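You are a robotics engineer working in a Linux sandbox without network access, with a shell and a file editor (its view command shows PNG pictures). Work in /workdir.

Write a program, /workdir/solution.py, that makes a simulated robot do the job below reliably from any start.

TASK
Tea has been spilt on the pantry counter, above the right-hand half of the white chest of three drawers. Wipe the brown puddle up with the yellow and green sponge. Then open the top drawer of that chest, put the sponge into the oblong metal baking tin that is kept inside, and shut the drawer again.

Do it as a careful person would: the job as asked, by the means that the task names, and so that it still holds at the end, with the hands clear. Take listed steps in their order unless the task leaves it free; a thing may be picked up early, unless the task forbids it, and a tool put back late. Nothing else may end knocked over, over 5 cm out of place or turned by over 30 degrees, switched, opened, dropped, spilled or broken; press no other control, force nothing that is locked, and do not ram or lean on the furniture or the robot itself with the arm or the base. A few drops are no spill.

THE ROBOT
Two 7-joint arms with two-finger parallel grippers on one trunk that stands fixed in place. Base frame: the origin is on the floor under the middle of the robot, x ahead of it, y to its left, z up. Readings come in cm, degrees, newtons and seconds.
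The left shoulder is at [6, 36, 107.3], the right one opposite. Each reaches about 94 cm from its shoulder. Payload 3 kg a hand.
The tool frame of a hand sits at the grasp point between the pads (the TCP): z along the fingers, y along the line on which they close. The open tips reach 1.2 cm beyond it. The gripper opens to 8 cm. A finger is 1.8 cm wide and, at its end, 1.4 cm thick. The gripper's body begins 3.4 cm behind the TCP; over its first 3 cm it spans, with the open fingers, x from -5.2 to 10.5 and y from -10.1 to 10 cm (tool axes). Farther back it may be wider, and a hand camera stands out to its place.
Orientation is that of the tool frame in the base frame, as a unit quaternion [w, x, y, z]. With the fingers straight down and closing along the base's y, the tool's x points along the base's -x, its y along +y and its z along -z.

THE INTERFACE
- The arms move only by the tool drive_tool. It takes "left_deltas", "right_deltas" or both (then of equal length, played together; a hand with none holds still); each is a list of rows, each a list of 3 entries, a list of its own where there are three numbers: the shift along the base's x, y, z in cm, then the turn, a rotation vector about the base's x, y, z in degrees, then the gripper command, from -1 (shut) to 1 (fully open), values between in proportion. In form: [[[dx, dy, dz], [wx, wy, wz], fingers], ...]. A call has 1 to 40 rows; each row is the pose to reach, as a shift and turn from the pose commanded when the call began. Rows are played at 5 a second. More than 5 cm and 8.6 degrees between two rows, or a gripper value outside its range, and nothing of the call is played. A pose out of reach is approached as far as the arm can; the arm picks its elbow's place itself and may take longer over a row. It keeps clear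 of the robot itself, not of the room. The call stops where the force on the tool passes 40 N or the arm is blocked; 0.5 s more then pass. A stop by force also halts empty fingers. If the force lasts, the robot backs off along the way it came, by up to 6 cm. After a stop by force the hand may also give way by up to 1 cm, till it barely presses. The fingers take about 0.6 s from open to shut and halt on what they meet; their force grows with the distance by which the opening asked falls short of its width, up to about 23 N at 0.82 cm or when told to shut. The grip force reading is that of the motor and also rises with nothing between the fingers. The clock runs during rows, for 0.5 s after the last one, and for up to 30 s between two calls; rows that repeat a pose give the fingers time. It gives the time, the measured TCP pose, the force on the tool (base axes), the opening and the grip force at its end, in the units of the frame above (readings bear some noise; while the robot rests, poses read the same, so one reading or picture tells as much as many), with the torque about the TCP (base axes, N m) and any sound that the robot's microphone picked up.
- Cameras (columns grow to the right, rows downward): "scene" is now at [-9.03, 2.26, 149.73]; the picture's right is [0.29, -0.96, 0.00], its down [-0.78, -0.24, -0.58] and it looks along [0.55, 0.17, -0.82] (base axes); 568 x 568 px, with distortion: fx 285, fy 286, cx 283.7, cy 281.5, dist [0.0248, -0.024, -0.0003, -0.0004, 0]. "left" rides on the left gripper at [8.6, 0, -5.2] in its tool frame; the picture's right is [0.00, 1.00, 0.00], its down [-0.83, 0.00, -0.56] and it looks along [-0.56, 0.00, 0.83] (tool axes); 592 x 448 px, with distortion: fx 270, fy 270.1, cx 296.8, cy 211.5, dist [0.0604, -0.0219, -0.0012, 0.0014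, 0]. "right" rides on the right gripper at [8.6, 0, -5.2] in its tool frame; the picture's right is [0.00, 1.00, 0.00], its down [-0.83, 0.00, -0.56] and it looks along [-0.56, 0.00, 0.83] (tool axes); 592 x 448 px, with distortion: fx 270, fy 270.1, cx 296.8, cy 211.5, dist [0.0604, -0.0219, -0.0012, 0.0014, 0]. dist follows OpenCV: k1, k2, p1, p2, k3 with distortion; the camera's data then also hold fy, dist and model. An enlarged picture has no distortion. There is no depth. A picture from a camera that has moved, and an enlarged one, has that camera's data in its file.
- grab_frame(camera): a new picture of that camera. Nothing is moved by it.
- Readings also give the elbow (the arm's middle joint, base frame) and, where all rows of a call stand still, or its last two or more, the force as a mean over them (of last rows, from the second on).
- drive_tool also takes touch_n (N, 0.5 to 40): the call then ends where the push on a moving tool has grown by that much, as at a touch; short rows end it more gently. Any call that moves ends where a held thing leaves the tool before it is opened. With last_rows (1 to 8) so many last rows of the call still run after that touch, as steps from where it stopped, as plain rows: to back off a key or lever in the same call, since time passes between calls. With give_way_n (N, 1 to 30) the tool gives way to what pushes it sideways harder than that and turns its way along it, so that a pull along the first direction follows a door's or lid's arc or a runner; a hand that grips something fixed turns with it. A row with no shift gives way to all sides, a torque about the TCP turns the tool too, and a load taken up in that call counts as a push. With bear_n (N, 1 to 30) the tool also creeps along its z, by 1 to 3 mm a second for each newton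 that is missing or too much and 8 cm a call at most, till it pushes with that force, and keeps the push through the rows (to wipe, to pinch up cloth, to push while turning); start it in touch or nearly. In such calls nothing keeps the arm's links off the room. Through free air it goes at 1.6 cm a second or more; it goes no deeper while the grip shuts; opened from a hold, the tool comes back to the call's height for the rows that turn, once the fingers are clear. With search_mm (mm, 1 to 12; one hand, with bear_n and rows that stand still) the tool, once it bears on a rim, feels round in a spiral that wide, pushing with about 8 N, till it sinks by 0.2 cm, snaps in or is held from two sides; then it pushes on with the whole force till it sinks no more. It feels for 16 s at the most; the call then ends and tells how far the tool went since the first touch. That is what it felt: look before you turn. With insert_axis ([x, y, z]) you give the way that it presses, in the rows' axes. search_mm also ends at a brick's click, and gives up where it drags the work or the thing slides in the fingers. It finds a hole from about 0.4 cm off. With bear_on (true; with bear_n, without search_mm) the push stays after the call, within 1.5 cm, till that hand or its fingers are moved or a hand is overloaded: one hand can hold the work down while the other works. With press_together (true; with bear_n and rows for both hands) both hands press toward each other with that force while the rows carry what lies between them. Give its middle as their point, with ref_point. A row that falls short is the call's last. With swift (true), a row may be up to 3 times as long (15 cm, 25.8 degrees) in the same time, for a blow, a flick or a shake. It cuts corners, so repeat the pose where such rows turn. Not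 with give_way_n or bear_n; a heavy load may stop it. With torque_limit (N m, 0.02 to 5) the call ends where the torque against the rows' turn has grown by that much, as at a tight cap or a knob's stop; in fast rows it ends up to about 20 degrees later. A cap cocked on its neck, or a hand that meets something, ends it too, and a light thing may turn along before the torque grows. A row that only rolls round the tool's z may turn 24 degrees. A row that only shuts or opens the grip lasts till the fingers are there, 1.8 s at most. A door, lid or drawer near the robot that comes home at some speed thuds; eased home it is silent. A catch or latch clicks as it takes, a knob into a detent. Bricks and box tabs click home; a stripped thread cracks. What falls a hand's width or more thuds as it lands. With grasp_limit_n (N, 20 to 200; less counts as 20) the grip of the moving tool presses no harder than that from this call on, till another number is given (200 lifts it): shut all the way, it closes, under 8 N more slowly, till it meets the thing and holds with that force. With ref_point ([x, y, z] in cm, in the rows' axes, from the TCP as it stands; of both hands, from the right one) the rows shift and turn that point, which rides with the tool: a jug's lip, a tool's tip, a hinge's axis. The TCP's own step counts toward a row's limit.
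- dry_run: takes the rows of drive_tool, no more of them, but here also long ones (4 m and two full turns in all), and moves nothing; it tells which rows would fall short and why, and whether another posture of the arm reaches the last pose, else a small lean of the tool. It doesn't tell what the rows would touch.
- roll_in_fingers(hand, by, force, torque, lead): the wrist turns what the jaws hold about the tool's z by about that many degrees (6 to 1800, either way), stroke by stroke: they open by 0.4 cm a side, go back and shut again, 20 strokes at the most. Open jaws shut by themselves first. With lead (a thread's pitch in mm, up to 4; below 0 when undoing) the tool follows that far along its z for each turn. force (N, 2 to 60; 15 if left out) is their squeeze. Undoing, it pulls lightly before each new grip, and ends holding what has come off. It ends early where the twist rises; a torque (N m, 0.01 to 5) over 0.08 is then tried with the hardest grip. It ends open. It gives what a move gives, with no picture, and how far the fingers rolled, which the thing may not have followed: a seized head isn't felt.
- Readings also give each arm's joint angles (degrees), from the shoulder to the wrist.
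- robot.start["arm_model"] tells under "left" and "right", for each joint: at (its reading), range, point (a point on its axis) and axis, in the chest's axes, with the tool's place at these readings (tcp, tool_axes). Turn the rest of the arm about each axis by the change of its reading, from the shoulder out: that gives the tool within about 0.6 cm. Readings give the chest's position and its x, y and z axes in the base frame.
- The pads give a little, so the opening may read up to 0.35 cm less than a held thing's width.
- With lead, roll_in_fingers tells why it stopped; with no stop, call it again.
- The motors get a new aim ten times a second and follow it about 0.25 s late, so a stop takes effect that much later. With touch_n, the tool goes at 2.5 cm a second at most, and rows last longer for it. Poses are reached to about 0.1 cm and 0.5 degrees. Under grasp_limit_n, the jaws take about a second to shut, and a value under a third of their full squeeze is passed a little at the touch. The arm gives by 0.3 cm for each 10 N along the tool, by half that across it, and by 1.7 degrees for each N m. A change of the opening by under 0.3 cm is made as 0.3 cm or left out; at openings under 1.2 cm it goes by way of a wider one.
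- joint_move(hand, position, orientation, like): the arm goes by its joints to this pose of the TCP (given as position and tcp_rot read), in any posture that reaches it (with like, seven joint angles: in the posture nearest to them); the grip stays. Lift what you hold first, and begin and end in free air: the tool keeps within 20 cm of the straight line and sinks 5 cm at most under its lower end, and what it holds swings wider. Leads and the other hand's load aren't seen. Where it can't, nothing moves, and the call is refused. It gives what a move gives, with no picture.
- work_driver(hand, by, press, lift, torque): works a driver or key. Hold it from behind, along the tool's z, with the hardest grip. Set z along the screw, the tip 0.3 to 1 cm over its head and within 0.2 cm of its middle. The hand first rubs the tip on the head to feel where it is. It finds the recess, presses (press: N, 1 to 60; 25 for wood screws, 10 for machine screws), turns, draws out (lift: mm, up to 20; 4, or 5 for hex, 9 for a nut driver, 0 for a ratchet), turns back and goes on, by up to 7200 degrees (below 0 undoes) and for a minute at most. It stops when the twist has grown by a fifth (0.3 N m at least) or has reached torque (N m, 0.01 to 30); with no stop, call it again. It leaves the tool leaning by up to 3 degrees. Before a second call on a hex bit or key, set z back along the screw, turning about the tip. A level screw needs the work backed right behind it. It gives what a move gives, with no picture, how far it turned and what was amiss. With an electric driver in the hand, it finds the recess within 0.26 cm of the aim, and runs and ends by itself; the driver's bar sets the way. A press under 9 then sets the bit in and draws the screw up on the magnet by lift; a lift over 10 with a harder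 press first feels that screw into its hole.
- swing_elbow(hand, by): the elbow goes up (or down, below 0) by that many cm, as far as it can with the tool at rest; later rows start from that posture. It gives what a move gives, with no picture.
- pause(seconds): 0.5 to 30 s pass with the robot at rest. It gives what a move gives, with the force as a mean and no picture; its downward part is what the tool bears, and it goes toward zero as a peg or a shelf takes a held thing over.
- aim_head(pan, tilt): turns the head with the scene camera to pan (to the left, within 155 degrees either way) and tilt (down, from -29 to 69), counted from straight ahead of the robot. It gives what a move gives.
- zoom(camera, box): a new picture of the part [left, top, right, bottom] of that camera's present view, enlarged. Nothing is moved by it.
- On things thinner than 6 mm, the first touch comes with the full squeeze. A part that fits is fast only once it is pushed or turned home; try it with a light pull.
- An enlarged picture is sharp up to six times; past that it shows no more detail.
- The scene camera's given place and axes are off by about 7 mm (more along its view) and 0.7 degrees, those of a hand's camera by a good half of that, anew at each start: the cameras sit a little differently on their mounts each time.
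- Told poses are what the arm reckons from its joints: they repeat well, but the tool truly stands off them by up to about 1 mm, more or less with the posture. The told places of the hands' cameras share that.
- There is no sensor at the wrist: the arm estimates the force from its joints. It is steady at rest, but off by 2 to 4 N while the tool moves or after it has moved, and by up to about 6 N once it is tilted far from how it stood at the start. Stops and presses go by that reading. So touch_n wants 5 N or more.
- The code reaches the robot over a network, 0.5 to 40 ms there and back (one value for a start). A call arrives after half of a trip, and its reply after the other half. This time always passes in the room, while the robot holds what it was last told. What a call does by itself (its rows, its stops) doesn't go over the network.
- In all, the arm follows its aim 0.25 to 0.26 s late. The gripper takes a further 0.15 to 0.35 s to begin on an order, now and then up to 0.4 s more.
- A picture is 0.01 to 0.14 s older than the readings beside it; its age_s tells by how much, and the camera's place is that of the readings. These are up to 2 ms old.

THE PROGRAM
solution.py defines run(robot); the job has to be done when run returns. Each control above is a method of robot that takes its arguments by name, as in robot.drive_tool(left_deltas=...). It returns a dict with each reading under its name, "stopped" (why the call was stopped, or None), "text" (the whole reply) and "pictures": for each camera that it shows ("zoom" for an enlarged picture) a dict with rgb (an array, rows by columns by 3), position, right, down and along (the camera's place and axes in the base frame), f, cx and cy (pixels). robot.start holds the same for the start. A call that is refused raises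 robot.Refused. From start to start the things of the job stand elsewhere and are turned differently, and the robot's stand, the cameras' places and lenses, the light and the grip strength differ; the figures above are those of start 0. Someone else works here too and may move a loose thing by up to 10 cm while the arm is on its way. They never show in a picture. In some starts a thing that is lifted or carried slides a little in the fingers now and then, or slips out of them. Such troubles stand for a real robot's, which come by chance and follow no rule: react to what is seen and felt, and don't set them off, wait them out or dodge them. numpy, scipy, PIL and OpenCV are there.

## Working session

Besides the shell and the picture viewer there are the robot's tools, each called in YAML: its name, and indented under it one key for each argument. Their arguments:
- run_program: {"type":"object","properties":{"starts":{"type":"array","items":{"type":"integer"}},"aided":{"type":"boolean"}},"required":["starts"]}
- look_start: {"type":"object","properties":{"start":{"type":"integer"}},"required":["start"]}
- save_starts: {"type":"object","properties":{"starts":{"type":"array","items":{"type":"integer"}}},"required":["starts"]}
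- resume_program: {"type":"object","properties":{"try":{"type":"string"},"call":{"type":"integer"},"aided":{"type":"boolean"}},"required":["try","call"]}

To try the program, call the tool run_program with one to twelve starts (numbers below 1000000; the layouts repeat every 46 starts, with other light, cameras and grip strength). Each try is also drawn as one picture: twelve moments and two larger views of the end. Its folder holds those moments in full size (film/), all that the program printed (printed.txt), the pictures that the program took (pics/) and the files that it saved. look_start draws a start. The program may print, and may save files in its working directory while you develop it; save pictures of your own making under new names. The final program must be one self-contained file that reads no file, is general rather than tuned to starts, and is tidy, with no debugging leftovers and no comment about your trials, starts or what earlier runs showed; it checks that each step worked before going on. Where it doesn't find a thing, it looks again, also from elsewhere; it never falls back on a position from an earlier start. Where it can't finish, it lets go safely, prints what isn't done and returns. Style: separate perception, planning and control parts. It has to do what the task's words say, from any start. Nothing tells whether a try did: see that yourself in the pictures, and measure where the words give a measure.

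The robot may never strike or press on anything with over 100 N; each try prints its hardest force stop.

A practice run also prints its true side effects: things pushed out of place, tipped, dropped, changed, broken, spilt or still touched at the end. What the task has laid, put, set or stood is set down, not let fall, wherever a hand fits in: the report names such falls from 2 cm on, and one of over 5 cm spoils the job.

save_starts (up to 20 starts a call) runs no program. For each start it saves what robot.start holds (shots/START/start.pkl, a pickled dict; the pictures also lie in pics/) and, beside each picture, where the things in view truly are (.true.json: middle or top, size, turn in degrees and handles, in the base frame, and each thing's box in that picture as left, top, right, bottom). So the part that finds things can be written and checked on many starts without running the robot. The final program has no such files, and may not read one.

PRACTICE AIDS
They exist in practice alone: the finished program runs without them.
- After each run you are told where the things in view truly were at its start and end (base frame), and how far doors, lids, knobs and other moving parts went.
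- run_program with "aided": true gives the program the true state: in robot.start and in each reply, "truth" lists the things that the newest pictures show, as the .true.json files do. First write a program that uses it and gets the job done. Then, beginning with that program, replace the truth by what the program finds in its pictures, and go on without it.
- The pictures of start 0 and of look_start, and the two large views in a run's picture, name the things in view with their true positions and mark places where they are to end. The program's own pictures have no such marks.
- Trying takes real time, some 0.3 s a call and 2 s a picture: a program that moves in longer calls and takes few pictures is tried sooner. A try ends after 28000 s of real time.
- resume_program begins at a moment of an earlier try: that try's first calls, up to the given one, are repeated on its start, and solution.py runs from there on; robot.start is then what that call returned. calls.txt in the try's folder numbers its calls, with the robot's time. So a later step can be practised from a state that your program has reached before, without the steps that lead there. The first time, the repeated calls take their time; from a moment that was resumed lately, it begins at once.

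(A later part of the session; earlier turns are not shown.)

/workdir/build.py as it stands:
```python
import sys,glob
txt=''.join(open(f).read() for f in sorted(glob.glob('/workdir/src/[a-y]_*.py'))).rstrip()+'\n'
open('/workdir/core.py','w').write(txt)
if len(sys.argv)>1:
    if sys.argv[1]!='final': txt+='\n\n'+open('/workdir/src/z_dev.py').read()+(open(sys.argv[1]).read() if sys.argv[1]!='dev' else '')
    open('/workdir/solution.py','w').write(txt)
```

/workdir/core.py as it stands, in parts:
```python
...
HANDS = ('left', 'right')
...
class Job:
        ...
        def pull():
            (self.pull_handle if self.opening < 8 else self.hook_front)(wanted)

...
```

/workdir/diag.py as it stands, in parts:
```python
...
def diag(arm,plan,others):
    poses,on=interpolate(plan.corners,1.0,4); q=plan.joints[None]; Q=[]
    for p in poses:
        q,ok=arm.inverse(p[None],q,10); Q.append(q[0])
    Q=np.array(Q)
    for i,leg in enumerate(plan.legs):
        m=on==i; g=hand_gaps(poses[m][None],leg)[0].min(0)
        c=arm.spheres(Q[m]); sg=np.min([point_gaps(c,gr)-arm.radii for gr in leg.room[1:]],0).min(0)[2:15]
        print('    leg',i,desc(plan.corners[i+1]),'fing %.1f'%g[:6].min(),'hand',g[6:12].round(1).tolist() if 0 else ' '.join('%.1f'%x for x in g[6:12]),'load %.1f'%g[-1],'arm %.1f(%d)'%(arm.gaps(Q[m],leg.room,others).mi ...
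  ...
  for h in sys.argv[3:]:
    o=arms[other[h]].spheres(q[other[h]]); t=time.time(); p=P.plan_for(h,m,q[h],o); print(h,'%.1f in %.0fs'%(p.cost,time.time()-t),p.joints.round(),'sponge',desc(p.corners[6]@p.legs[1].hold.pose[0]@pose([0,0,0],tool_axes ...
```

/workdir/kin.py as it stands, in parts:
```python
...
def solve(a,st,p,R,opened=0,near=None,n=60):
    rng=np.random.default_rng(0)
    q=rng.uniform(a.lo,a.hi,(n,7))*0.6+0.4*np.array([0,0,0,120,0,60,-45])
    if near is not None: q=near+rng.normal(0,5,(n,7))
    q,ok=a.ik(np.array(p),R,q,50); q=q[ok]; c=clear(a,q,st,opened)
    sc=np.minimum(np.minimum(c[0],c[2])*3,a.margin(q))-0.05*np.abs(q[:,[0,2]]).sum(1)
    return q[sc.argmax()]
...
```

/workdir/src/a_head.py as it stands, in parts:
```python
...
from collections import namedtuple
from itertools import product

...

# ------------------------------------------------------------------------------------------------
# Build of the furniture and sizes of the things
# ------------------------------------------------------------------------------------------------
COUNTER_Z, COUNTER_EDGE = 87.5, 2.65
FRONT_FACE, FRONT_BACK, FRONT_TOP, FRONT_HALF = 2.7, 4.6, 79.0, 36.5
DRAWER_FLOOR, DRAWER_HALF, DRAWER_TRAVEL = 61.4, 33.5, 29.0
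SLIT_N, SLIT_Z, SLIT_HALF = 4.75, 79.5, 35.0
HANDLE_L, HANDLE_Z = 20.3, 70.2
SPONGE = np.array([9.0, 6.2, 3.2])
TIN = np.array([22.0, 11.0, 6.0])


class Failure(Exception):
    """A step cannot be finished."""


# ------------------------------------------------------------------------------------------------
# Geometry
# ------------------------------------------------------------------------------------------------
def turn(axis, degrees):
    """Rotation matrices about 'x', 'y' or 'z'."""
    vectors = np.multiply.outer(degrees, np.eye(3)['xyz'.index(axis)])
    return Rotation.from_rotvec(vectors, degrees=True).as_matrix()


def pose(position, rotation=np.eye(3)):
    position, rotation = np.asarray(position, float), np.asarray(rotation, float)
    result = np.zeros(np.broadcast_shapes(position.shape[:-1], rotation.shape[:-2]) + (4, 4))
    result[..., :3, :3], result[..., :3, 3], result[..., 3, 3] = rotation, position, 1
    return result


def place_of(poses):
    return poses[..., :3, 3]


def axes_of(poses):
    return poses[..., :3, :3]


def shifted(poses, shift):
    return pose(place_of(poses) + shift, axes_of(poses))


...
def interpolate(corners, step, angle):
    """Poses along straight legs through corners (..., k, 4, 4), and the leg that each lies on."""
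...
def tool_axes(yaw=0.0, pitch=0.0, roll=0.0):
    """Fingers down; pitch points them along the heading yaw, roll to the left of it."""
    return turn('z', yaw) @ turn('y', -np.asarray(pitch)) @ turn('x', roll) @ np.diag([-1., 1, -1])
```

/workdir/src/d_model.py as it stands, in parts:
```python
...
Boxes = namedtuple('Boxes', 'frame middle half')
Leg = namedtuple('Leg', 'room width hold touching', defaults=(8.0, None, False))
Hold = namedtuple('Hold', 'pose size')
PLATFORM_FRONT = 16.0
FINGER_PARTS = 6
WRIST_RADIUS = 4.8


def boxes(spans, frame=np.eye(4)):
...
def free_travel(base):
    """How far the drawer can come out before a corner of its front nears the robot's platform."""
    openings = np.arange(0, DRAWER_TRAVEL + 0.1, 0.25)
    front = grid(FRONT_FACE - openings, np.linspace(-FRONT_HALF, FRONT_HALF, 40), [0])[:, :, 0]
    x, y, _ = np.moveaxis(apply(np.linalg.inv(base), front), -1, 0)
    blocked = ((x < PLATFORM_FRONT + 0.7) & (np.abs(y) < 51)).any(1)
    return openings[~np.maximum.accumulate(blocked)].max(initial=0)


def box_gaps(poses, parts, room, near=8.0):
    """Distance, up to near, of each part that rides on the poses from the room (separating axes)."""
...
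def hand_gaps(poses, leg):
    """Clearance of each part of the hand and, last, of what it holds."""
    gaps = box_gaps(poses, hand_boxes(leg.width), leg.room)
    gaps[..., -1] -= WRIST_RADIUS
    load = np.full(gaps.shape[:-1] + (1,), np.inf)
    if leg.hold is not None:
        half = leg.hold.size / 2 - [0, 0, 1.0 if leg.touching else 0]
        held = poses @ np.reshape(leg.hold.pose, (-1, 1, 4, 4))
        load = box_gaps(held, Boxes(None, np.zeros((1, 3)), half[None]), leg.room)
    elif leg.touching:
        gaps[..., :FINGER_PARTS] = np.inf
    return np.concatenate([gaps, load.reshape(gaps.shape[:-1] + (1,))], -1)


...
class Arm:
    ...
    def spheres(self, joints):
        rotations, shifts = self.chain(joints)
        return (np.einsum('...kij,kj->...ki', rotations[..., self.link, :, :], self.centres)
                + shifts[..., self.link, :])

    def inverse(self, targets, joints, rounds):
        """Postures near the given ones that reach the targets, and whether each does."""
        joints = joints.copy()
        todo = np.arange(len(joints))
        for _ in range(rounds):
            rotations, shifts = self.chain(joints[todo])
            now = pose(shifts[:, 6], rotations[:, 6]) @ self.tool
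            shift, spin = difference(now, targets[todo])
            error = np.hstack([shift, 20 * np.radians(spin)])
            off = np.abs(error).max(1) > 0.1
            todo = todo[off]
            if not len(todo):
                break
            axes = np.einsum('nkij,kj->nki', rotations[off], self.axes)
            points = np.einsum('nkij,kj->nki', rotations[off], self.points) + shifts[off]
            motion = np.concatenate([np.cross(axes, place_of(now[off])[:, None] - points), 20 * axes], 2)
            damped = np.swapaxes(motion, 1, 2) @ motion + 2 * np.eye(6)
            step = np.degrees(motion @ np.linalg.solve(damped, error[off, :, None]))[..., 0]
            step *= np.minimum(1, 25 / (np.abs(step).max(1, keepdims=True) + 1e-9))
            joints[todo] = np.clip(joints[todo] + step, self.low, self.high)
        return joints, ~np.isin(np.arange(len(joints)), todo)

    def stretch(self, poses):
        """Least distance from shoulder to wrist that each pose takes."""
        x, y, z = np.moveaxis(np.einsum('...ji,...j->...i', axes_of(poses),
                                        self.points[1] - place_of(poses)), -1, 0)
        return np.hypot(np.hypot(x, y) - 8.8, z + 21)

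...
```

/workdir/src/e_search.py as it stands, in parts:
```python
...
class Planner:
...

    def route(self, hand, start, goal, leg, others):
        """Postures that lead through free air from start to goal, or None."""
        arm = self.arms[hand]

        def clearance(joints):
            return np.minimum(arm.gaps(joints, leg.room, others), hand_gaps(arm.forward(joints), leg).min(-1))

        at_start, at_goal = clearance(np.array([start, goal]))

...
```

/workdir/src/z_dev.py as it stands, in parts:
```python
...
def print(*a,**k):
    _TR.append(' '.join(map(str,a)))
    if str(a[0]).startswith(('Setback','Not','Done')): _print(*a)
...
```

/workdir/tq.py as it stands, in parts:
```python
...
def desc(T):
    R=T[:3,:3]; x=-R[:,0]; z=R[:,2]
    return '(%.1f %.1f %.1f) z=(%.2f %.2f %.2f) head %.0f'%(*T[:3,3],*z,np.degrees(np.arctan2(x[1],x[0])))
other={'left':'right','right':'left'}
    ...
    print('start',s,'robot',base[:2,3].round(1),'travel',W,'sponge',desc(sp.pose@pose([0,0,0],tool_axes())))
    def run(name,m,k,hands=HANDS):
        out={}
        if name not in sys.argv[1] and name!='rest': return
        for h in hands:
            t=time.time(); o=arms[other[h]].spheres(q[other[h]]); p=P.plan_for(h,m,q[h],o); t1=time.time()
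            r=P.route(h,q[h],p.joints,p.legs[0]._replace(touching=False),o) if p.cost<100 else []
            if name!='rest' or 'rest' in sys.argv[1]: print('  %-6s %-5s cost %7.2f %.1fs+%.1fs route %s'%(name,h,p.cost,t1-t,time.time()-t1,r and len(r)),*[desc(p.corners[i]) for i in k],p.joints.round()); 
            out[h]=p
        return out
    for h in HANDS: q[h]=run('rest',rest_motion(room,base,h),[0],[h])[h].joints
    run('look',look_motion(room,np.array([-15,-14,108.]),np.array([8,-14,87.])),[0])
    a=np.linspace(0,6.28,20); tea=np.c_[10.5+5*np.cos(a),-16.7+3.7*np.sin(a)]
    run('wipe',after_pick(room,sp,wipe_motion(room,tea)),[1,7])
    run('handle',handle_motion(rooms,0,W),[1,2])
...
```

```bash
cd /workdir && export OMP_NUM_THREADS=1; cp -r src src_v1; python3 - <<'E'
p='src/e_search.py'; s=open(p).read()
route=s[s.index('    def route(self'):]
head='''# ------------------------------------------------------------------------------------------------
# Planning: search for hand paths and arm postures
# ------------------------------------------------------------------------------------------------
# A motion is a family of hand paths: ranges of its parameters, and a function that turns arrays of
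# them into the paths' corners, the legs between the corners and a list of demerits. The best path
# has the least sum of squared demerits; it is feasible if none of them passes LIMIT.
Motion = namedtuple('Motion', 'ranges build')
Plan = namedtuple('Plan', 'hand corners legs joints cost route', defaults=[None])

LIMIT = 8.0


def shortfall(value, wanted, least):
    """A demerit that is 0 from wanted on and rises, steeply at the end, to LIMIT at least."""
    lack = np.maximum(wanted - value, 0) / (wanted - least)
    return 2 * lack + (LIMIT - 2) * np.maximum(lack - 0.8, 0) / 0.2


def descend(rate, values, low, high, rounds):
    """Damped Gauss-Newton steps on many sets of values at once; returns them, the best first.

    rate gives the demerits of sets of values, and the values again with their postures made exact.
    """
    count, size = values.shape
    probe, span = 0.015, high - low
    dampings = np.array([3, 20, 100, 600, 4000, 1e12])[:, None, None, None] * np.eye(size)
    for _ in range(rounds):
        inward = np.where(values + probe * span > high, -probe, probe)
        probes = values[:, None] + np.eye(size + 1, size, -1) * (inward * span)[:, None]
        demerits = rate(probes.reshape(-1, size))[0].reshape(count, size + 1, -1)
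        slopes = (demerits[:, 1:] - demerits[:, :1]) / inward[..., None]
        downhill = -slopes @ demerits[:, 0, :, None]
        free = ~np.where(downhill[..., 0] > 0, values >= high, values <= low)[..., None]
        slopes, downhill = slopes * free, downhill * free
        steps = np.linalg.solve(slopes @ np.swapaxes(slopes, 1, 2) + dampings, downhill[None])[..., 0]
        demerits, trials = rate(np.clip(values + steps * span, low, high).reshape(-1, size))
        cost = (demerits ** 2).sum(1)
        best = cost.reshape(-1, count).argmin(0) * count + np.arange(count)
        values = trials[best[np.argsort(cost[best])]]
    return values


class Planner:
    """Finds the best path of a motion that an arm can follow with room to spare."""

    def __init__(self, arms):
        self.arms = arms
        self.random = np.random.default_rng(0)

    @staticmethod
    def trace(motion, values):
        corners, legs, demerits = motion.build(**dict(zip(motion.ranges, values.T)))
        return np.stack(np.broadcast_arrays(*corners), 1), legs, demerits

    def rate(self, arm, motion, values, now=None, others=None):
        """Demerits of each path. With now, its values end in a posture near which the arm begins."""
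        corners, legs, demerits = self.trace(motion, values)
        poses, on_leg = interpolate(corners, 2.5, 10)
        demerits.append(shortfall(-arm.stretch(poses).max(1), -65, -71.3))
        for i, leg in enumerate(legs):
            gaps = hand_gaps(poses[:, on_leg == i], leg).min(1).T
            demerits += [shortfall(gaps[:FINGER_PARTS].min(0), 0.8, -0.2), shortfall(gaps[-1], 1.2, -0.2),
                         *shortfall(gaps[FINGER_PARTS:-1], 1.8, 0.1)]
        if now is not None:
            track, miss = arm.track(poses, values[:, -7:])
            values = np.hstack([values[:, :-7], track[:, 0]])
            slack = np.minimum(track - arm.low, arm.high - track).min(1)
            demerits += [shortfall(arm.gaps(track[:, on_leg == i], leg.room, others).min(1), 4, 0.3)
                         for i, leg in enumerate(legs)]
            demerits += [*shortfall(slack.T, 22, 4), *(track[:, 0] - now).T / 150,
                         shortfall(-miss, -0.15, -0.4).clip(0, 10 * LIMIT),
                         shortfall(-np.abs(np.diff(track, axis=1)).max((1, 2)), -12, -30)]
        return np.stack(np.broadcast_arrays(*demerits), 1), values

    def plan_for(self, hand, motion, now, others, stay=False):
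        """The best plan for one hand, or None; with stay, it starts from the present posture."""
        arm = self.arms[hand]
        rate_hand = partial(self.rate, arm, motion)
        rate_arm = partial(rate_hand, now=now, others=others)

        def best(rate, values, count):
            demerits, values = rate(values)
            return values[np.argsort((demerits.clip(-LIMIT, 2 * LIMIT) ** 2).sum(1))[:count]]
        low, high = np.transpose(list(motion.ranges.values())).astype(float)
        values = best(rate_hand, self.random.uniform(low, high, (60 * len(low), len(low))), 32)
        values = descend(rate_hand, values, low, high, len(low) // 4)
        seeds = 0.7 * self.random.uniform(arm.low, arm.high, (10 * len(values), 7)) + 0.3 * now
        seeds[::1 if stay else 10] = now
        values = best(rate_arm, np.hstack([np.repeat(values, 10, 0), seeds])[::10 if stay else 1], 8)
        low, high = np.r_[low, now if stay else arm.low], np.r_[high, now if stay else arm.high]
        for count in 8, 3:
            values = descend(rate_arm, values[:count], low, high, 4)
        demerits, values = rate_arm(values[:1])
        corners, legs, _ = self.trace(motion, values)
        feasible = np.abs(demerits).max() <= LIMIT
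        return Plan(hand, corners[0], legs, values[0, -7:], (demerits ** 2).sum()) if feasible else None

'''
open(p,'w').write(head+route)

p='src/a_head.py'; s=open(p).read()
s=s.replace("from itertools import product","from functools import partial\nfrom itertools import product")
open(p,'w').write(s)

p='src/d_model.py'; s=open(p).read()
s=s.replace('''        """Postures near the given ones that reach the targets, and whether each does."""
        joints = joints.copy()
''','''        """Postures near the given ones that reach the targets, and by how much each misses."""
        joints, miss = joints.copy(), np.zeros(len(joints))
''')
s=s.replace('''            off = np.abs(error).max(1) > 0.1
''','''            miss[todo] = np.abs(error).max(1)
            off = miss[todo] > 0.1
''')
s=s.replace('''        return joints, ~np.isin(np.arange(len(joints)), todo)
''','''        return joints, miss

    def track(self, poses, seeds):
        """Postures along paths of poses, beginning near the seeds, and the worst miss of each path."""
        steps = [self.inverse(poses[:, 0], seeds, 40)]
        for k in range(1, poses.shape[1]):
            steps.append(self.inverse(poses[:, k], steps[-1][0], 6))
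        postures, misses = zip(*steps)
        return np.stack(postures, 1), np.max(misses, 0)
''')
s=s.replace('''        half = leg.hold.size / 2 - [0, 0, 1.0 if leg.touching else 0]
        held = poses @ np.reshape(leg.hold.pose, (-1, 1, 4, 4))
        load = box_gaps(held, Boxes(None, np.zeros((1, 3)), half[None]), leg.room)
''','''        held = shifted(poses @ np.reshape(leg.hold.pose, (-1, 1, 4, 4)), [0, 0, 1.5 * leg.touching])
        load = box_gaps(held, Boxes(None, np.zeros((1, 3)), leg.hold.size[None] / 2), leg.room)
''')
open(p,'w').write(s)
E
cat > src/f_motions.py <<'E'
# ------------------------------------------------------------------------------------------------
# Planning: the motions of the job
# ------------------------------------------------------------------------------------------------
CAMERA_PLACE, CAMERA_TILT = np.array([8.6, 0, -5.2]), 34.0
GRIP_WIDTH, RELEASE_WIDTH, HANDLE_WIDTH = 3.0, 7.0, 2.2
UP = np.array([0, 0, 1.0])


def vectors(x, y, z):
    return np.stack(np.broadcast_arrays(x, y, z), -1).astype(float)


def lifted(poses, height):
    return shifted(poses, np.multiply.outer(height, UP))


def backed(poses, distance):
    return poses @ pose([0, 0, -distance])


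def tip_reach(axes, width=0.0):
    """How far the fingertips stand out beyond the TCP toward the chest."""
    return np.abs(axes[..., 0, :]) @ [0.9, width / 2 + 1.2, 1.2]


def rest_motion(room, base, hand):
    """Draw the hand back beside the robot, out of the way and out of the head's sight."""
    def build(x, y, z):
        rest = base @ pose(vectors(x, y if hand == 'left' else -y, z), tool_axes())
        return [rest, rest], [Leg(room)], [(x - 33) / 10, (y - 45) / 10, (z - 118) / 10]
    return Motion(dict(x=(28, 48), y=(25, 55), z=(110, 128)), build)


def look_motion(room, eye, target):
    """Bring a hand's camera near eye, facing target."""
    def build(n, l, z, swing):
        place = eye + vectors(n, l, z)
        sight = target - place
        tilt = np.degrees(np.arctan2(np.hypot(sight[:, 0], sight[:, 1]), -sight[:, 2]))
        axes = tool_axes(np.degrees(np.arctan2(sight[:, 1], sight[:, 0])) + swing, tilt - CAMERA_TILT)
        look = pose(place - axes @ CAMERA_PLACE, axes)
        return [look, look], [Leg(room)], [n / 3, l / 6, z / 3, swing / 20]
    return Motion(dict(n=(-4, 4), l=(-10, 10), z=(-3, 6), swing=(-25, 25)), build)


def after_pick(room, sponge, onward):
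    """Hover over the sponge, take it across its width, lift it and go on with the onward motion."""
    def build(end, lean, cant, along, depth, rise, **rest):
        facing = sponge.pose @ pose([0, 0, 0], turn('z', 180.0 * (end > 0)))
        spot = vectors(along, 0, sponge.size[2] / 2 - depth)
        grasp = facing @ pose(spot, tool_axes(0, lean, cant))
        hold = Hold(np.linalg.inv(pose(spot, tool_axes(0, lean))), sponge.size)
        corners, legs, demerits = onward.build(lifted(grasp, rise), hold, **rest)
        return ([lifted(grasp, 7), grasp] + corners, [Leg(room), Leg(room, GRIP_WIDTH, hold, True)] + legs,
                demerits + [cant / 4, along / 1.2, 3 * (depth - 0.9), (rise - 3) / 5])
    return Motion(dict(end=(-1, 1), lean=(-10, 32), cant=(-10, 10), along=(-1.5, 1.5), depth=(0.5, 1.2),
                       rise=(2, 8), **onward.ranges), build)


def in_hand(start, hold, onward):
    """The onward motion for a sponge that is already held."""
    return Motion(onward.ranges, lambda **values: onward.build(start, hold, **values))


def over_counter(start, hold, goal, via_n, via_l):
    """Corners that carry the held sponge level from start to above goal, turning on the last leg."""
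    middle = place_of(start @ hold.pose)
    via = shifted(start, vectors(via_n - middle[..., 0], via_l - middle[..., 1], 0))
    return [start, via, lifted(goal, 2.0)]


def set_down_motion(room):
    """Lay the sponge at the front of the counter, end-on, where either hand can take it."""
    def build(start, hold, via_n, via_l, n, l, yaw):
        rest = pose(vectors(n, l, COUNTER_Z + hold.size[2] / 2), turn('z', yaw)) @ np.linalg.inv(hold.pose)
        corners = over_counter(start, hold, rest, via_n, via_l) + [rest, lifted(rest, 7)]
        legs = [Leg(room, GRIP_WIDTH, hold)] * 2 + [Leg(room, GRIP_WIDTH, hold, True), Leg(room)]
        return corners, legs, [n - 8, (l + 6.5) / 2, yaw / 10, (via_n - n) / 8, (via_l - l) / 15]
    return Motion(dict(via_n=(5, 12), via_l=(-20, -3), n=(7, 10), l=(-9, -3), yaw=(-25, 25)), build)


def wipe_motion(room, tea):
    """Rub the sponge to and fro, sideways, over the points of the tea."""
    def build(start, hold, via_n, via_l, heading, tip, bank):
        axes = turn('z', heading)
        local = np.einsum('pj,njk->npk', tea, axes[:, :2, :2])
        (near, right), (far, left) = local.min(1).T, local.max(1).T
        inset = hold.size[0] / 2 - 1.2
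        far = np.maximum(far - inset, (near + far) / 2 - 1)
        near = np.minimum(near + inset, far)
        grip = pose([0, 0, 0], axes @ turn('y', tip) @ turn('x', bank)) @ np.linalg.inv(hold.pose)
        strokes = [shifted(grip, (axes @ vectors(u, v, COUNTER_Z + hold.size[2] / 2)[..., None])[..., 0])
                   for u, v in ((near, left + 2), (near, right), (far, right), (far, left + 2), (near, left + 2))]
        corners = over_counter(start, hold, strokes[0], via_n, via_l) + strokes + [lifted(strokes[-1], 2.5)]
        legs = [Leg(room, GRIP_WIDTH, hold)] * 2 + [Leg(room, GRIP_WIDTH, hold, True)] * (len(strokes) + 1)
        return corners, legs, [tip / 2, bank / 2, (via_n - 8) / 6, (via_l + 8) / 20]
    return Motion(dict(via_n=(5, 12), via_l=(-20, -3), heading=(-60, 60), tip=(-4, 4), bank=(-5, 5)), build)


def stow_motion(room, tin):
    """Take the sponge down into the open drawer, lay it into the tin and come back the same way."""
    def build(start, hold, u, v, quarter, skew, nose, bank, drop, climb, back, aside):
        axes = turn('z', 90 * np.round(quarter) + skew) @ turn('y', nose) @ turn('x', bank)
        extent = np.abs(axes) @ hold.size / 2
        final = tin @ pose(vectors(u, v, 0.2 + extent[:, 2] + drop), axes) @ np.linalg.inv(hold.pose)
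        over = lifted(final, climb)
        low = shifted(over, vectors(-back, aside, 0))
        high = lifted(low, COUNTER_Z + 1.8 - tin[2, 3] - drop - climb)
        fall = extent[:, 2] + drop - hold.size[2] / 2
        play = TIN[:2] / 2 - 0.2 - extent[:, :2] - np.abs(np.c_[u, v])
        demerits = [*1.01 * shortfall(play.T, 1.5, 0.4), shortfall(-fall, -1.0, -4.2), shortfall(drop, 0.6, -1),
                    back / 6, aside / 6, nose / 15, bank / 15]
        carry, empty = Leg(room, GRIP_WIDTH, hold), Leg(room, RELEASE_WIDTH)
        return ([start, high, low, over, final, over, low, high],
                [carry] * 3 + [carry._replace(touching=True)] + [empty] * 3, demerits)
    return Motion(dict(u=(-7.5, 7.5), v=(-2.5, 2.5), quarter=(-0.49, 3.49), skew=(-30, 30), nose=(-25, 25),
                       bank=(-35, 35), drop=(0.2, 4), climb=(3, 9), back=(0, 14), aside=(-3, 10)), build)


def handle_motion(rooms, opening, wanted):
    """Take a handle from the front, with the fingers over and under its bar, and pull."""
    def build(side, wrist, dip, yaw, travel):
        axes = turn('y', dip) @ turn('z', yaw) @ tool_axes(0, 90) @ turn('z', np.where(wrist > 0, 90, -90))
        bar = vectors(-opening, np.where(side > 0, HANDLE_L, -HANDLE_L), HANDLE_Z)
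        beyond = (FRONT_FACE - tip_reach(axes, HANDLE_WIDTH)) / axes[:, 0, 2]
        grasp = pose(bar + beyond[:, None] * axes[:, :, 2], axes)
        pulled = shifted(grasp, vectors(-travel, 0, 0))
        legs = [Leg(rooms(opening), HANDLE_WIDTH, touching=True)] * 2 + [Leg(rooms(opening), HANDLE_WIDTH)]
        demerits = [yaw / 15, (dip - 12) / 10, 4 * np.tanh((wanted - opening - travel) / 4)]
        return [backed(grasp, 6), grasp, pulled, backed(pulled, 4)], legs, demerits
    most = wanted - opening
    return Motion(dict(side=(-1, 1), wrist=(-1, 1), dip=(0, 28), yaw=(-35, 35), travel=(min(most, 9), most)), build)


def hook_motion(rooms, opening, wanted):
    """Reach over the front of the half-open drawer with shut fingers and draw it out."""
    def build(l, heading, pitch):
        hooked = pose(vectors(FRONT_BACK - opening + 2.6, l, FRONT_TOP - 1.2), tool_axes(heading, pitch))
        pulled = shifted(hooked, [opening - wanted - 1.4, 0, 0])
        clear = shifted(pulled, [1.5, 0, 0])
        legs = [Leg(rooms(opening), 0, touching=True), Leg(rooms(0)[:1], 0)] + [Leg(rooms(wanted), 0, touching=True)] * 2
        return [lifted(hooked, 5), hooked, pulled, clear, lifted(clear, 6)], legs, [heading / 20, pitch / 12]
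    return Motion(dict(l=(-22, 22), heading=(-30, 30), pitch=(-5, 25)), build)


def shut_motion(rooms, opening):
    """Push the drawer's front home with shut fingers, leaning them to pass under the counter."""
    def build(l, z, heading, first, last):
        def touching(pitch, gap):
            axes = tool_axes(heading, pitch)
            return pose(vectors(FRONT_FACE - gap - tip_reach(axes), l, z), axes)
        midway = min(opening, 12.0)
        begin, home = touching(first, opening), touching(last, 0)
        ready = shifted(begin, [-2.5, 0, 0])
        corners = [lifted(ready, 4), ready, begin, touching(last, midway), home, shifted(home, [-6, 0, 3])]
        legs = [Leg(rooms(gap), 0, touching=i > 0) for i, gap in enumerate((opening, opening, midway, 0, 0))]
        return corners, legs, [heading / 30, (last - first) / 25, l / 25, (z - 76) / 2]
    return Motion(dict(l=(-30, 30), z=(74, 77), heading=(-45, 45), first=(0, 70), last=(40, 75)), build)
E
sed -i 's/\*1.01 \* shortfall(play/*shortfall(play/' src/f_motions.py
sed -i 's/q,ok=arm.inverse/q,_=arm.inverse/; s/p=P.plan_for(h,m,q\[h\],o); print/p=P.plan_for(h,m,q[h],o)\n    if p is None: print(h,None,time.time()-t); continue\n    print/' diag.py
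python3 build.py; python3 diag.py 3 22.7 left right; python3 diag.py 3 21.1 right | head -3
```

```text
tin (2.3 -22.0 61.4) z=(0.00 0.00 -1.00) head -90
left 11.3 in 10s [ 22.  15.  -5. 118. -35.  40.  88.] sponge (2.2 -20.4 66.6) z=(0.02 0.08 -1.00) head -0
    leg 0 (7.9 -6.5 89.9) z=(0.44 0.01 -0.90) head -0 fing 0.9 hand 1.2 4.6 4.2 6.7 4.1 3.2 load inf arm 9.7(5) slack 25(j7) str 49.7
    leg 1 (7.9 -6.5 96.7) z=(0.44 0.01 -0.90) head -0 fing 1.9 hand 2.0 5.4 4.2 7.6 5.0 3.2 load 2.4 arm 9.7(5) slack 26(j7) str 49.6
    leg 2 (-3.1 -20.7 92.2) z=(0.45 0.07 -0.89) head -2 fing 5.1 hand 7.3 8.0 4.7 8.0 8.0 3.2 load 2.2 arm 10.2(5) slack 23(j7) str 60.7
    leg 3 (-3.1 -20.7 71.0) z=(0.45 0.07 -0.89) head -2 fing 1.9 hand 2.1 2.0 2.8 4.1 1.8 3.2 load 1.0 arm 3.6(11) slack 14(j7) str 63.0
    leg 4 (2.1 -20.5 71.0) z=(0.45 0.07 -0.89) head -2 fing 1.9 hand 2.1 2.0 1.1 4.9 2.7 2.5 load 0.9 arm 3.6(12) slack 15(j7) str 63.9
    leg 5 (2.1 -20.5 67.5) z=(0.45 0.07 -0.89) head -2 fing 3.4 hand 1.6 2.0 1.6 4.4 2.7 2.5 load 0.7 arm 2.3(11) slack 18(j7) str 65.0
    leg 6 (2.1 -20.5 71.0) z=(0.45 0.07 -0.89) head -2 fing 2.9 hand 2.3 2.0 1.1 5.2 2.7 2.5 load inf arm 2.9(11) slack 18(j7) str 64.7
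right 10.4 in 8s [ 73.  58. -47.  67.  48.  49. -21.] sponge (2.3 -21.3 65.9) z=(-0.01 0.03 -1.00) head -0
    leg 0 (7.0 -6.5 89.9) z=(0.38 -0.03 -0.92) head -0 fing 0.8 hand 1.5 4.3 4.8 7.3 4.7 3.2 load inf arm 11.8(14) slack 36(j2) str 66.9
    leg 1 (7.0 -6.5 96.5) z=(0.38 -0.03 -0.92) head -0 fing 1.8 hand 1.8 5.2 4.8 8.0 5.6 3.2 load 2.4 arm 11.8(14) slack 37(j2) str 66.9
    leg 2 (-3.5 -21.2 92.0) z=(0.37 0.02 -0.93) head -1 fing 5.3 hand 7.1 8.0 5.3 8.0 8.0 3.2 load 2.0 arm 12.9(14) slack 42(j2) str 66.3
    leg 3 (-3.5 -21.2 70.6) z=(0.37 0.02 -0.93) head -1 fing 1.8 hand 1.9 1.9 2.8 4.1 1.6 3.2 load 0.6 arm 4.1(12) slack 32(j2) str 61.8
    leg 4 (1.3 -21.3 70.6) z=(0.37 0.02 -0.93) head -1 fing 1.6 hand 1.8 1.8 1.5 5.1 2.5 2.2 load 0.7 arm 3.7(14) slack 23(j2) str 66.3
    leg 5 (1.3 -21.3 66.7) z=(0.37 0.02 -0.93) head -1 fing 2.7 hand 1.7 1.7 1.9 4.5 3.4 2.2 load 0.7 arm 2.2(12) slack 18(j2) str 67.6
    leg 6 (1.3 -21.3 70.6) z=(0.37 0.02 -0.93) head -1 fing 3.0 hand 1.8 1.8 1.5 5.4 3.4 2.2 load inf arm 2.9(12) slack 19(j2) str 67.2
tin (3.9 -22.0 61.4) z=(0.00 0.00 -1.00) head -90
right 31.6 in 9s [-105.  -57.  134.   72.   55.   37.  -27.] sponge (3.9 -17.4 65.9) z=(-0.06 0.10 -0.99) head 0
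    leg 0 (7.9 -6.5 89.8) z=(0.53 -0.03 -0.85) head -0 fing 0.6 hand 1.2 4.3 4.8 6.0 3.3 3.2 load inf arm 13.5(14) slack 26(j3) str 65.4
```

```bash
cd /workdir && export OMP_NUM_THREADS=1; python3 - <<'E'
p='src/d_model.py'; s=open(p).read()
s=s.replace("[0, 0, 1.5 * leg.touching])","[0, 0, 1.5 if leg.touching else -BULGE])")
s=s.replace("WRIST_RADIUS = 4.8\n","WRIST_RADIUS = 4.8\nBULGE = 0.7\n")
s=s.replace("x < PLATFORM_FRONT + 0.7","x < PLATFORM_FRONT + 0.4").replace("DRAWER_TRAVEL + 0.1, 0.25)","DRAWER_TRAVEL + 0.05, 0.1)")
open(p,'w').write(s)
p='src/f_motions.py'; s=open(p).read()
s=s.replace("shortfall(-fall, -1.0, -4.2), shortfall(drop, 0.6, -1),","LIMIT * np.maximum(fall - 0.8, 0) / 3.5, shortfall(drop, 0.7, -1),")
open(p,'w').write(s)
p='tq.py'; s=open(p).read()
s=s[:s.index("    def run(name")]+'''    def run(name,m,k,hands=HANDS):
        out={}
        if name not in sys.argv[1] and name!='rest': return
        for h in hands:
            t=time.time(); o=arms[other[h]].spheres(q[other[h]]); p=P.plan_for(h,m,q[h],o); t1=time.time()
            if p is None: print('  %-6s %-5s none'%(name,h)); continue
            r=P.route(h,q[h],p.joints,p.legs[0]._replace(touching=False),o)
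            x=''
            if name=='stow': x='fall %.1f'%((p.corners[6]@p.legs[1].hold.pose[0])[2,3]-63.2)
            if name!='rest' or 'rest' in sys.argv[1]: print('  %-6s %-5s %5.1f %.0fs route %s'%(name,h,p.cost,t1-t,r and len(r)),*[desc(p.corners[i]) for i in k],x); 
            out[h]=p
        return out
'''+s[s.index("    for h in HANDS: q[h]=run('rest'"):].replace("[1,4,6]","[6]").replace("[1,7]","[7]").replace("[1,2]","[2]").replace("[2,4]","[2]")
open(p,'w').write(s)
E
python3 build.py; (python3 tq.py wipe,handle,stow,shut 0 1 2 14 16 > /tmp/q1.txt 2>&1 &  python3 tq.py wipe,handle,stow,shut 4 6 7 10 29 > /tmp/q2.txt 2>&1; wait); cat /tmp/q1.txt /tmp/q2.txt
```

```text
start 0 robot [-49.6  39.8] travel 29.0 sponge (7.1 -3.4 89.1) z=(0.00 0.00 -1.00) head 161
  wipe   left   50.8 4s route 1 (9.4 -20.3 90.2) z=(0.47 -0.23 -0.85) head -15 
  wipe   right   8.1 3s route 1 (10.3 -20.4 89.9) z=(0.52 -0.05 -0.85) head -6 
  handle left    9.6 1s route 2 (-27.6 20.5 70.0) z=(0.84 0.42 -0.35) head 113 
  handle right   1.9 1s route 1 (-28.0 -20.3 70.0) z=(0.98 0.04 -0.22) head -88 
  tin (-4.1 -22.0 61.4) z=(0.00 0.00 -1.00) head -90
  stow   left   20.2 8s route 2 (-4.5 -16.9 66.0) z=(0.09 -0.22 -0.97) head 1 fall 1.7
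  stow   right   5.6 8s route 1 (-4.5 -21.0 65.0) z=(0.31 0.04 -0.95) head -1 fall 1.0
  shut   left    1.6 1s route 2 (-27.7 -8.5 75.7) z=(0.55 -0.01 -0.83) head -1 
  shut   right   2.4 1s route 1 (-27.9 -10.2 76.0) z=(0.66 0.06 -0.75) head 5 
start 1 robot [-49.6  59.8] travel 29.0 sponge (8.0 -6.4 89.1) z=(0.00 0.00 -1.00) head 109
  wipe   left  none
  wipe   right   5.3 4s route 1 (11.7 -20.3 89.9) z=(0.42 0.08 -0.90) head 11 
  handle left  none
  handle right   1.3 1s route 2 (-28.0 -20.3 70.0) z=(0.98 0.02 -0.22) head -89 
  tin (-4.0 -21.9 61.4) z=(0.00 0.00 -1.00) head -90
  stow   left  none
  stow   right   6.9 8s route 1 (-3.9 -17.2 65.2) z=(0.07 0.01 -1.00) head -0 fall 1.1
  shut   left  none
  shut   right   1.4 1s route 1 (-28.0 -10.7 76.0) z=(0.81 0.13 -0.58) head 9 
start 2 robot [-49.6  19.8] travel 29.0 sponge (7.7 -4.9 89.1) z=(0.00 0.00 -1.00) head 177
  wipe   left  none
  wipe   right   4.8 3s route 1 (11.8 -20.3 89.8) z=(0.47 0.09 -0.88) head 11 
  handle left   20.7 1s route 2 (-8.4 20.3 69.9) z=(0.89 0.00 -0.46) head -90 
  handle right  20.8 1s route 2 (-8.4 20.3 69.9) z=(0.89 -0.01 -0.46) head 90 
  tin (-4.0 -21.9 61.4) z=(0.00 0.00 -1.00) head -90
  stow   left   48.1 9s route 2 (-5.0 -16.1 67.0) z=(0.29 -0.27 -0.92) head 4 fall 2.7
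  stow   right   8.6 8s route 2 (-4.7 -20.4 65.1) z=(0.42 0.06 -0.91) head -2 fall 1.2
  shut   left  none
  shut   right   4.7 2s route 2 (-27.6 8.6 76.6) z=(0.33 -0.01 -0.94) head -2 
start 14 robot [-54.6  14.8] travel 29.0 sponge (8.1 -4.0 89.1) z=(0.00 0.00 -1.00) head 61
  wipe   left  none
  wipe   right  15.6 4s route 2 (11.8 -20.3 90.0) z=(0.45 0.09 -0.89) head 12 
  handle left   18.7 1s route 2 (-8.3 20.3 69.9) z=(0.92 0.03 -0.40) head -88 
  handle right  19.0 1s route 2 (-8.3 20.3 69.9) z=(0.92 -0.03 -0.40) head 88 
  tin (-4.0 -21.9 61.4) z=(0.00 0.00 -1.00) head -90
  stow   left   31.6 8s route 2 (-4.0 -16.5 66.7) z=(0.17 -0.25 -0.95) head 2 fall 2.4
  stow   right   4.8 8s route 1 (-3.8 -19.1 64.9) z=(0.13 0.10 -0.99) head -1 fall 0.9
  shut   left    3.5 1s route 2 (-27.5 -4.8 76.5) z=(0.26 -0.01 -0.96) head -2 
  shut   right   4.5 1s route 2 (-27.6 4.8 76.4) z=(0.42 -0.01 -0.91) head -1 
start 16 robot [-49.6  19.8] travel 12.4 sponge (7.6 -3.4 89.1) z=(0.00 0.00 -1.00) head 14
  wipe   left    4.7 3s route 2 (11.8 -20.3 89.8) z=(0.47 0.09 -0.88) head 11 
  wipe   right   4.6 3s route 2 (11.8 -20.3 89.8) z=(0.48 0.09 -0.87) head 11 
  handle left    1.4 1s route 2 (-11.4 -20.3 70.0) z=(0.98 0.00 -0.22) head -90 
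  handle right   4.8 1s route 2 (-11.7 -20.2 70.0) z=(0.93 0.18 -0.32) head -80 
  tin (12.6 -22.0 61.4) z=(0.00 0.00 -1.00) head -90
  stow   left  none
  stow   right none
  shut   left    2.0 1s route 2 (-11.2 6.0 76.0) z=(0.93 0.02 -0.37) head 1 
  shut   right   2.0 1s route 2 (-11.1 -0.8 75.7) z=(0.56 0.01 -0.83) head 1 
start 4 robot [-54.6  24.9] travel 22.400000000000002 sponge (6.9 -6.0 89.1) z=(0.00 0.00 -1.00) head 103
  wipe   left    5.0 4s route 1 (11.7 -20.3 89.8) z=(0.42 0.08 -0.90) head 11 
  wipe   right  13.7 4s route 1 (10.3 -20.4 90.0) z=(0.47 -0.04 -0.88) head -6 
  handle left    1.6 1s route 2 (-21.5 -20.4 70.0) z=(0.97 -0.09 -0.25) head -95 
  handle right   3.4 1s route 2 (-21.5 -20.2 70.0) z=(0.96 0.11 -0.26) head -84 
  tin (6.4 -22.6 61.4) z=(0.00 0.00 -1.00) head -12
  stow   left   31.2 9s route 1 (1.1 -21.5 65.6) z=(0.43 -0.09 -0.90) head -12 fall 1.9
  stow   right  20.0 8s route 2 (-0.3 -21.2 65.1) z=(0.26 -0.02 -0.96) head -6 fall 1.2
  shut   left    2.2 1s route 2 (-21.1 9.9 76.0) z=(0.94 -0.00 -0.34) head -0 
  shut   right   2.0 1s route 1 (-21.1 -1.2 75.7) z=(0.54 0.00 -0.84) head 0 
start 6 robot [-54.6  34.8] travel 29.0 sponge (8.1 -5.4 89.1) z=(0.00 0.00 -1.00) head 90
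  wipe   left  none
  wipe   right none
  handle left    8.0 1s route 2 (-28.3 -20.5 70.0) z=(0.86 -0.36 -0.35) head -110 
  handle right   2.3 1s route 1 (-28.0 -20.2 70.0) z=(0.97 0.06 -0.22) head -87 
  tin (-0.2 -23.4 61.4) z=(0.00 0.00 -1.00) head 4
  stow   left   36.0 8s route 2 (-4.4 -23.3 66.6) z=(0.18 -0.37 -0.91) head 5 fall 2.7
  stow   right  15.2 7s route 1 (-5.6 -23.6 65.8) z=(0.17 -0.21 -0.96) head 1 fall 1.6
  shut   left    1.7 1s route 2 (-27.8 -12.6 75.8) z=(0.60 -0.02 -0.80) head -2 
  shut   right   2.6 1s route 2 (-27.8 -8.0 75.9) z=(0.64 0.04 -0.77) head 4 
start 7 robot [-54.6  24.9] travel 22.400000000000002 sponge (12.0 -1.2 89.1) z=(0.00 0.00 -1.00) head 176
  wipe   left  none
  wipe   right none
  handle left    1.7 1s route 2 (-21.5 -20.4 70.0) z=(0.97 -0.09 -0.24) head -95 
  handle right   3.4 1s route 2 (-21.5 -20.2 70.0) z=(0.96 0.11 -0.26) head -84 
  tin (2.6 -22.0 61.4) z=(0.00 0.00 -1.00) head -90
  stow   left   19.0 8s route 1 (1.7 -17.8 65.1) z=(0.39 0.09 -0.92) head -2 fall 0.9
  stow   right  18.6 9s route 2 (2.0 -18.9 65.2) z=(0.43 0.09 -0.90) head -3 fall 1.3
  shut   left    2.2 1s route 2 (-21.1 10.0 76.0) z=(0.94 0.00 -0.34) head 0 
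  shut   right   2.0 1s route 1 (-21.1 -1.2 75.7) z=(0.54 0.00 -0.84) head 0 
start 10 robot [-49.6  34.8] travel 27.400000000000002 sponge (7.3 -1.6 89.1) z=(0.00 0.00 -1.00) head 11
  wipe   left    7.4 3s route 2 (10.3 -20.4 89.9) z=(0.52 -0.06 -0.85) head -6 
  wipe   right   5.7 3s route 1 (11.1 -20.4 89.8) z=(0.52 -0.01 -0.85) head -1 
  handle left    9.7 1s route 2 (-26.6 -20.5 70.0) z=(0.85 -0.39 -0.35) head -112 
  handle right   2.0 1s route 1 (-26.4 -20.3 70.0) z=(0.98 0.04 -0.21) head -88 
  tin (-2.4 -22.0 61.4) z=(0.00 0.00 -1.00) head -90
  stow   left   11.3 9s route 2 (-2.9 -17.0 65.5) z=(0.27 -0.01 -0.96) head -2 fall 1.4
  stow   right   5.1 8s route 1 (-2.8 -19.6 65.1) z=(0.30 0.11 -0.95) head -2 fall 1.0
  shut   left    1.8 1s route 2 (-26.2 -13.6 76.0) z=(0.58 -0.03 -0.81) head -3 
  shut   right   2.6 1s route 1 (-26.3 -9.9 75.9) z=(0.65 0.05 -0.76) head 4 
start 29 robot [-54.6  29.8] travel 27.400000000000002 sponge (7.6 -5.2 89.1) z=(0.00 0.00 -1.00) head 150
  wipe   left   11.7 3s route 1 (10.5 -20.4 90.1) z=(0.50 -0.03 -0.87) head -4 
  wipe   right  14.0 3s route 1 (10.2 -20.4 90.1) z=(0.53 -0.06 -0.85) head -7 
  handle left    3.9 1s route 2 (-26.6 -20.5 70.0) z=(0.92 -0.24 -0.29) head -103 
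  handle right   2.6 1s route 1 (-26.4 -20.2 70.0) z=(0.97 0.07 -0.23) head -86 
  tin (1.7 -24.7 61.4) z=(0.00 0.00 -1.00) head -6
  stow   left   18.5 8s route 1 (-3.7 -23.8 65.9) z=(0.07 -0.26 -0.96) head -2 fall 1.7
  stow   right  17.0 8s route 1 (-3.6 -23.8 65.9) z=(0.15 -0.25 -0.96) head -4 fall 1.8
  shut   left    2.1 1s route 2 (-26.2 -17.0 75.9) z=(0.61 -0.00 -0.79) head -0 
  shut   right   2.8 2s route 2 (-26.1 -5.9 75.7) z=(0.54 -0.00 -0.84) head -0 
```

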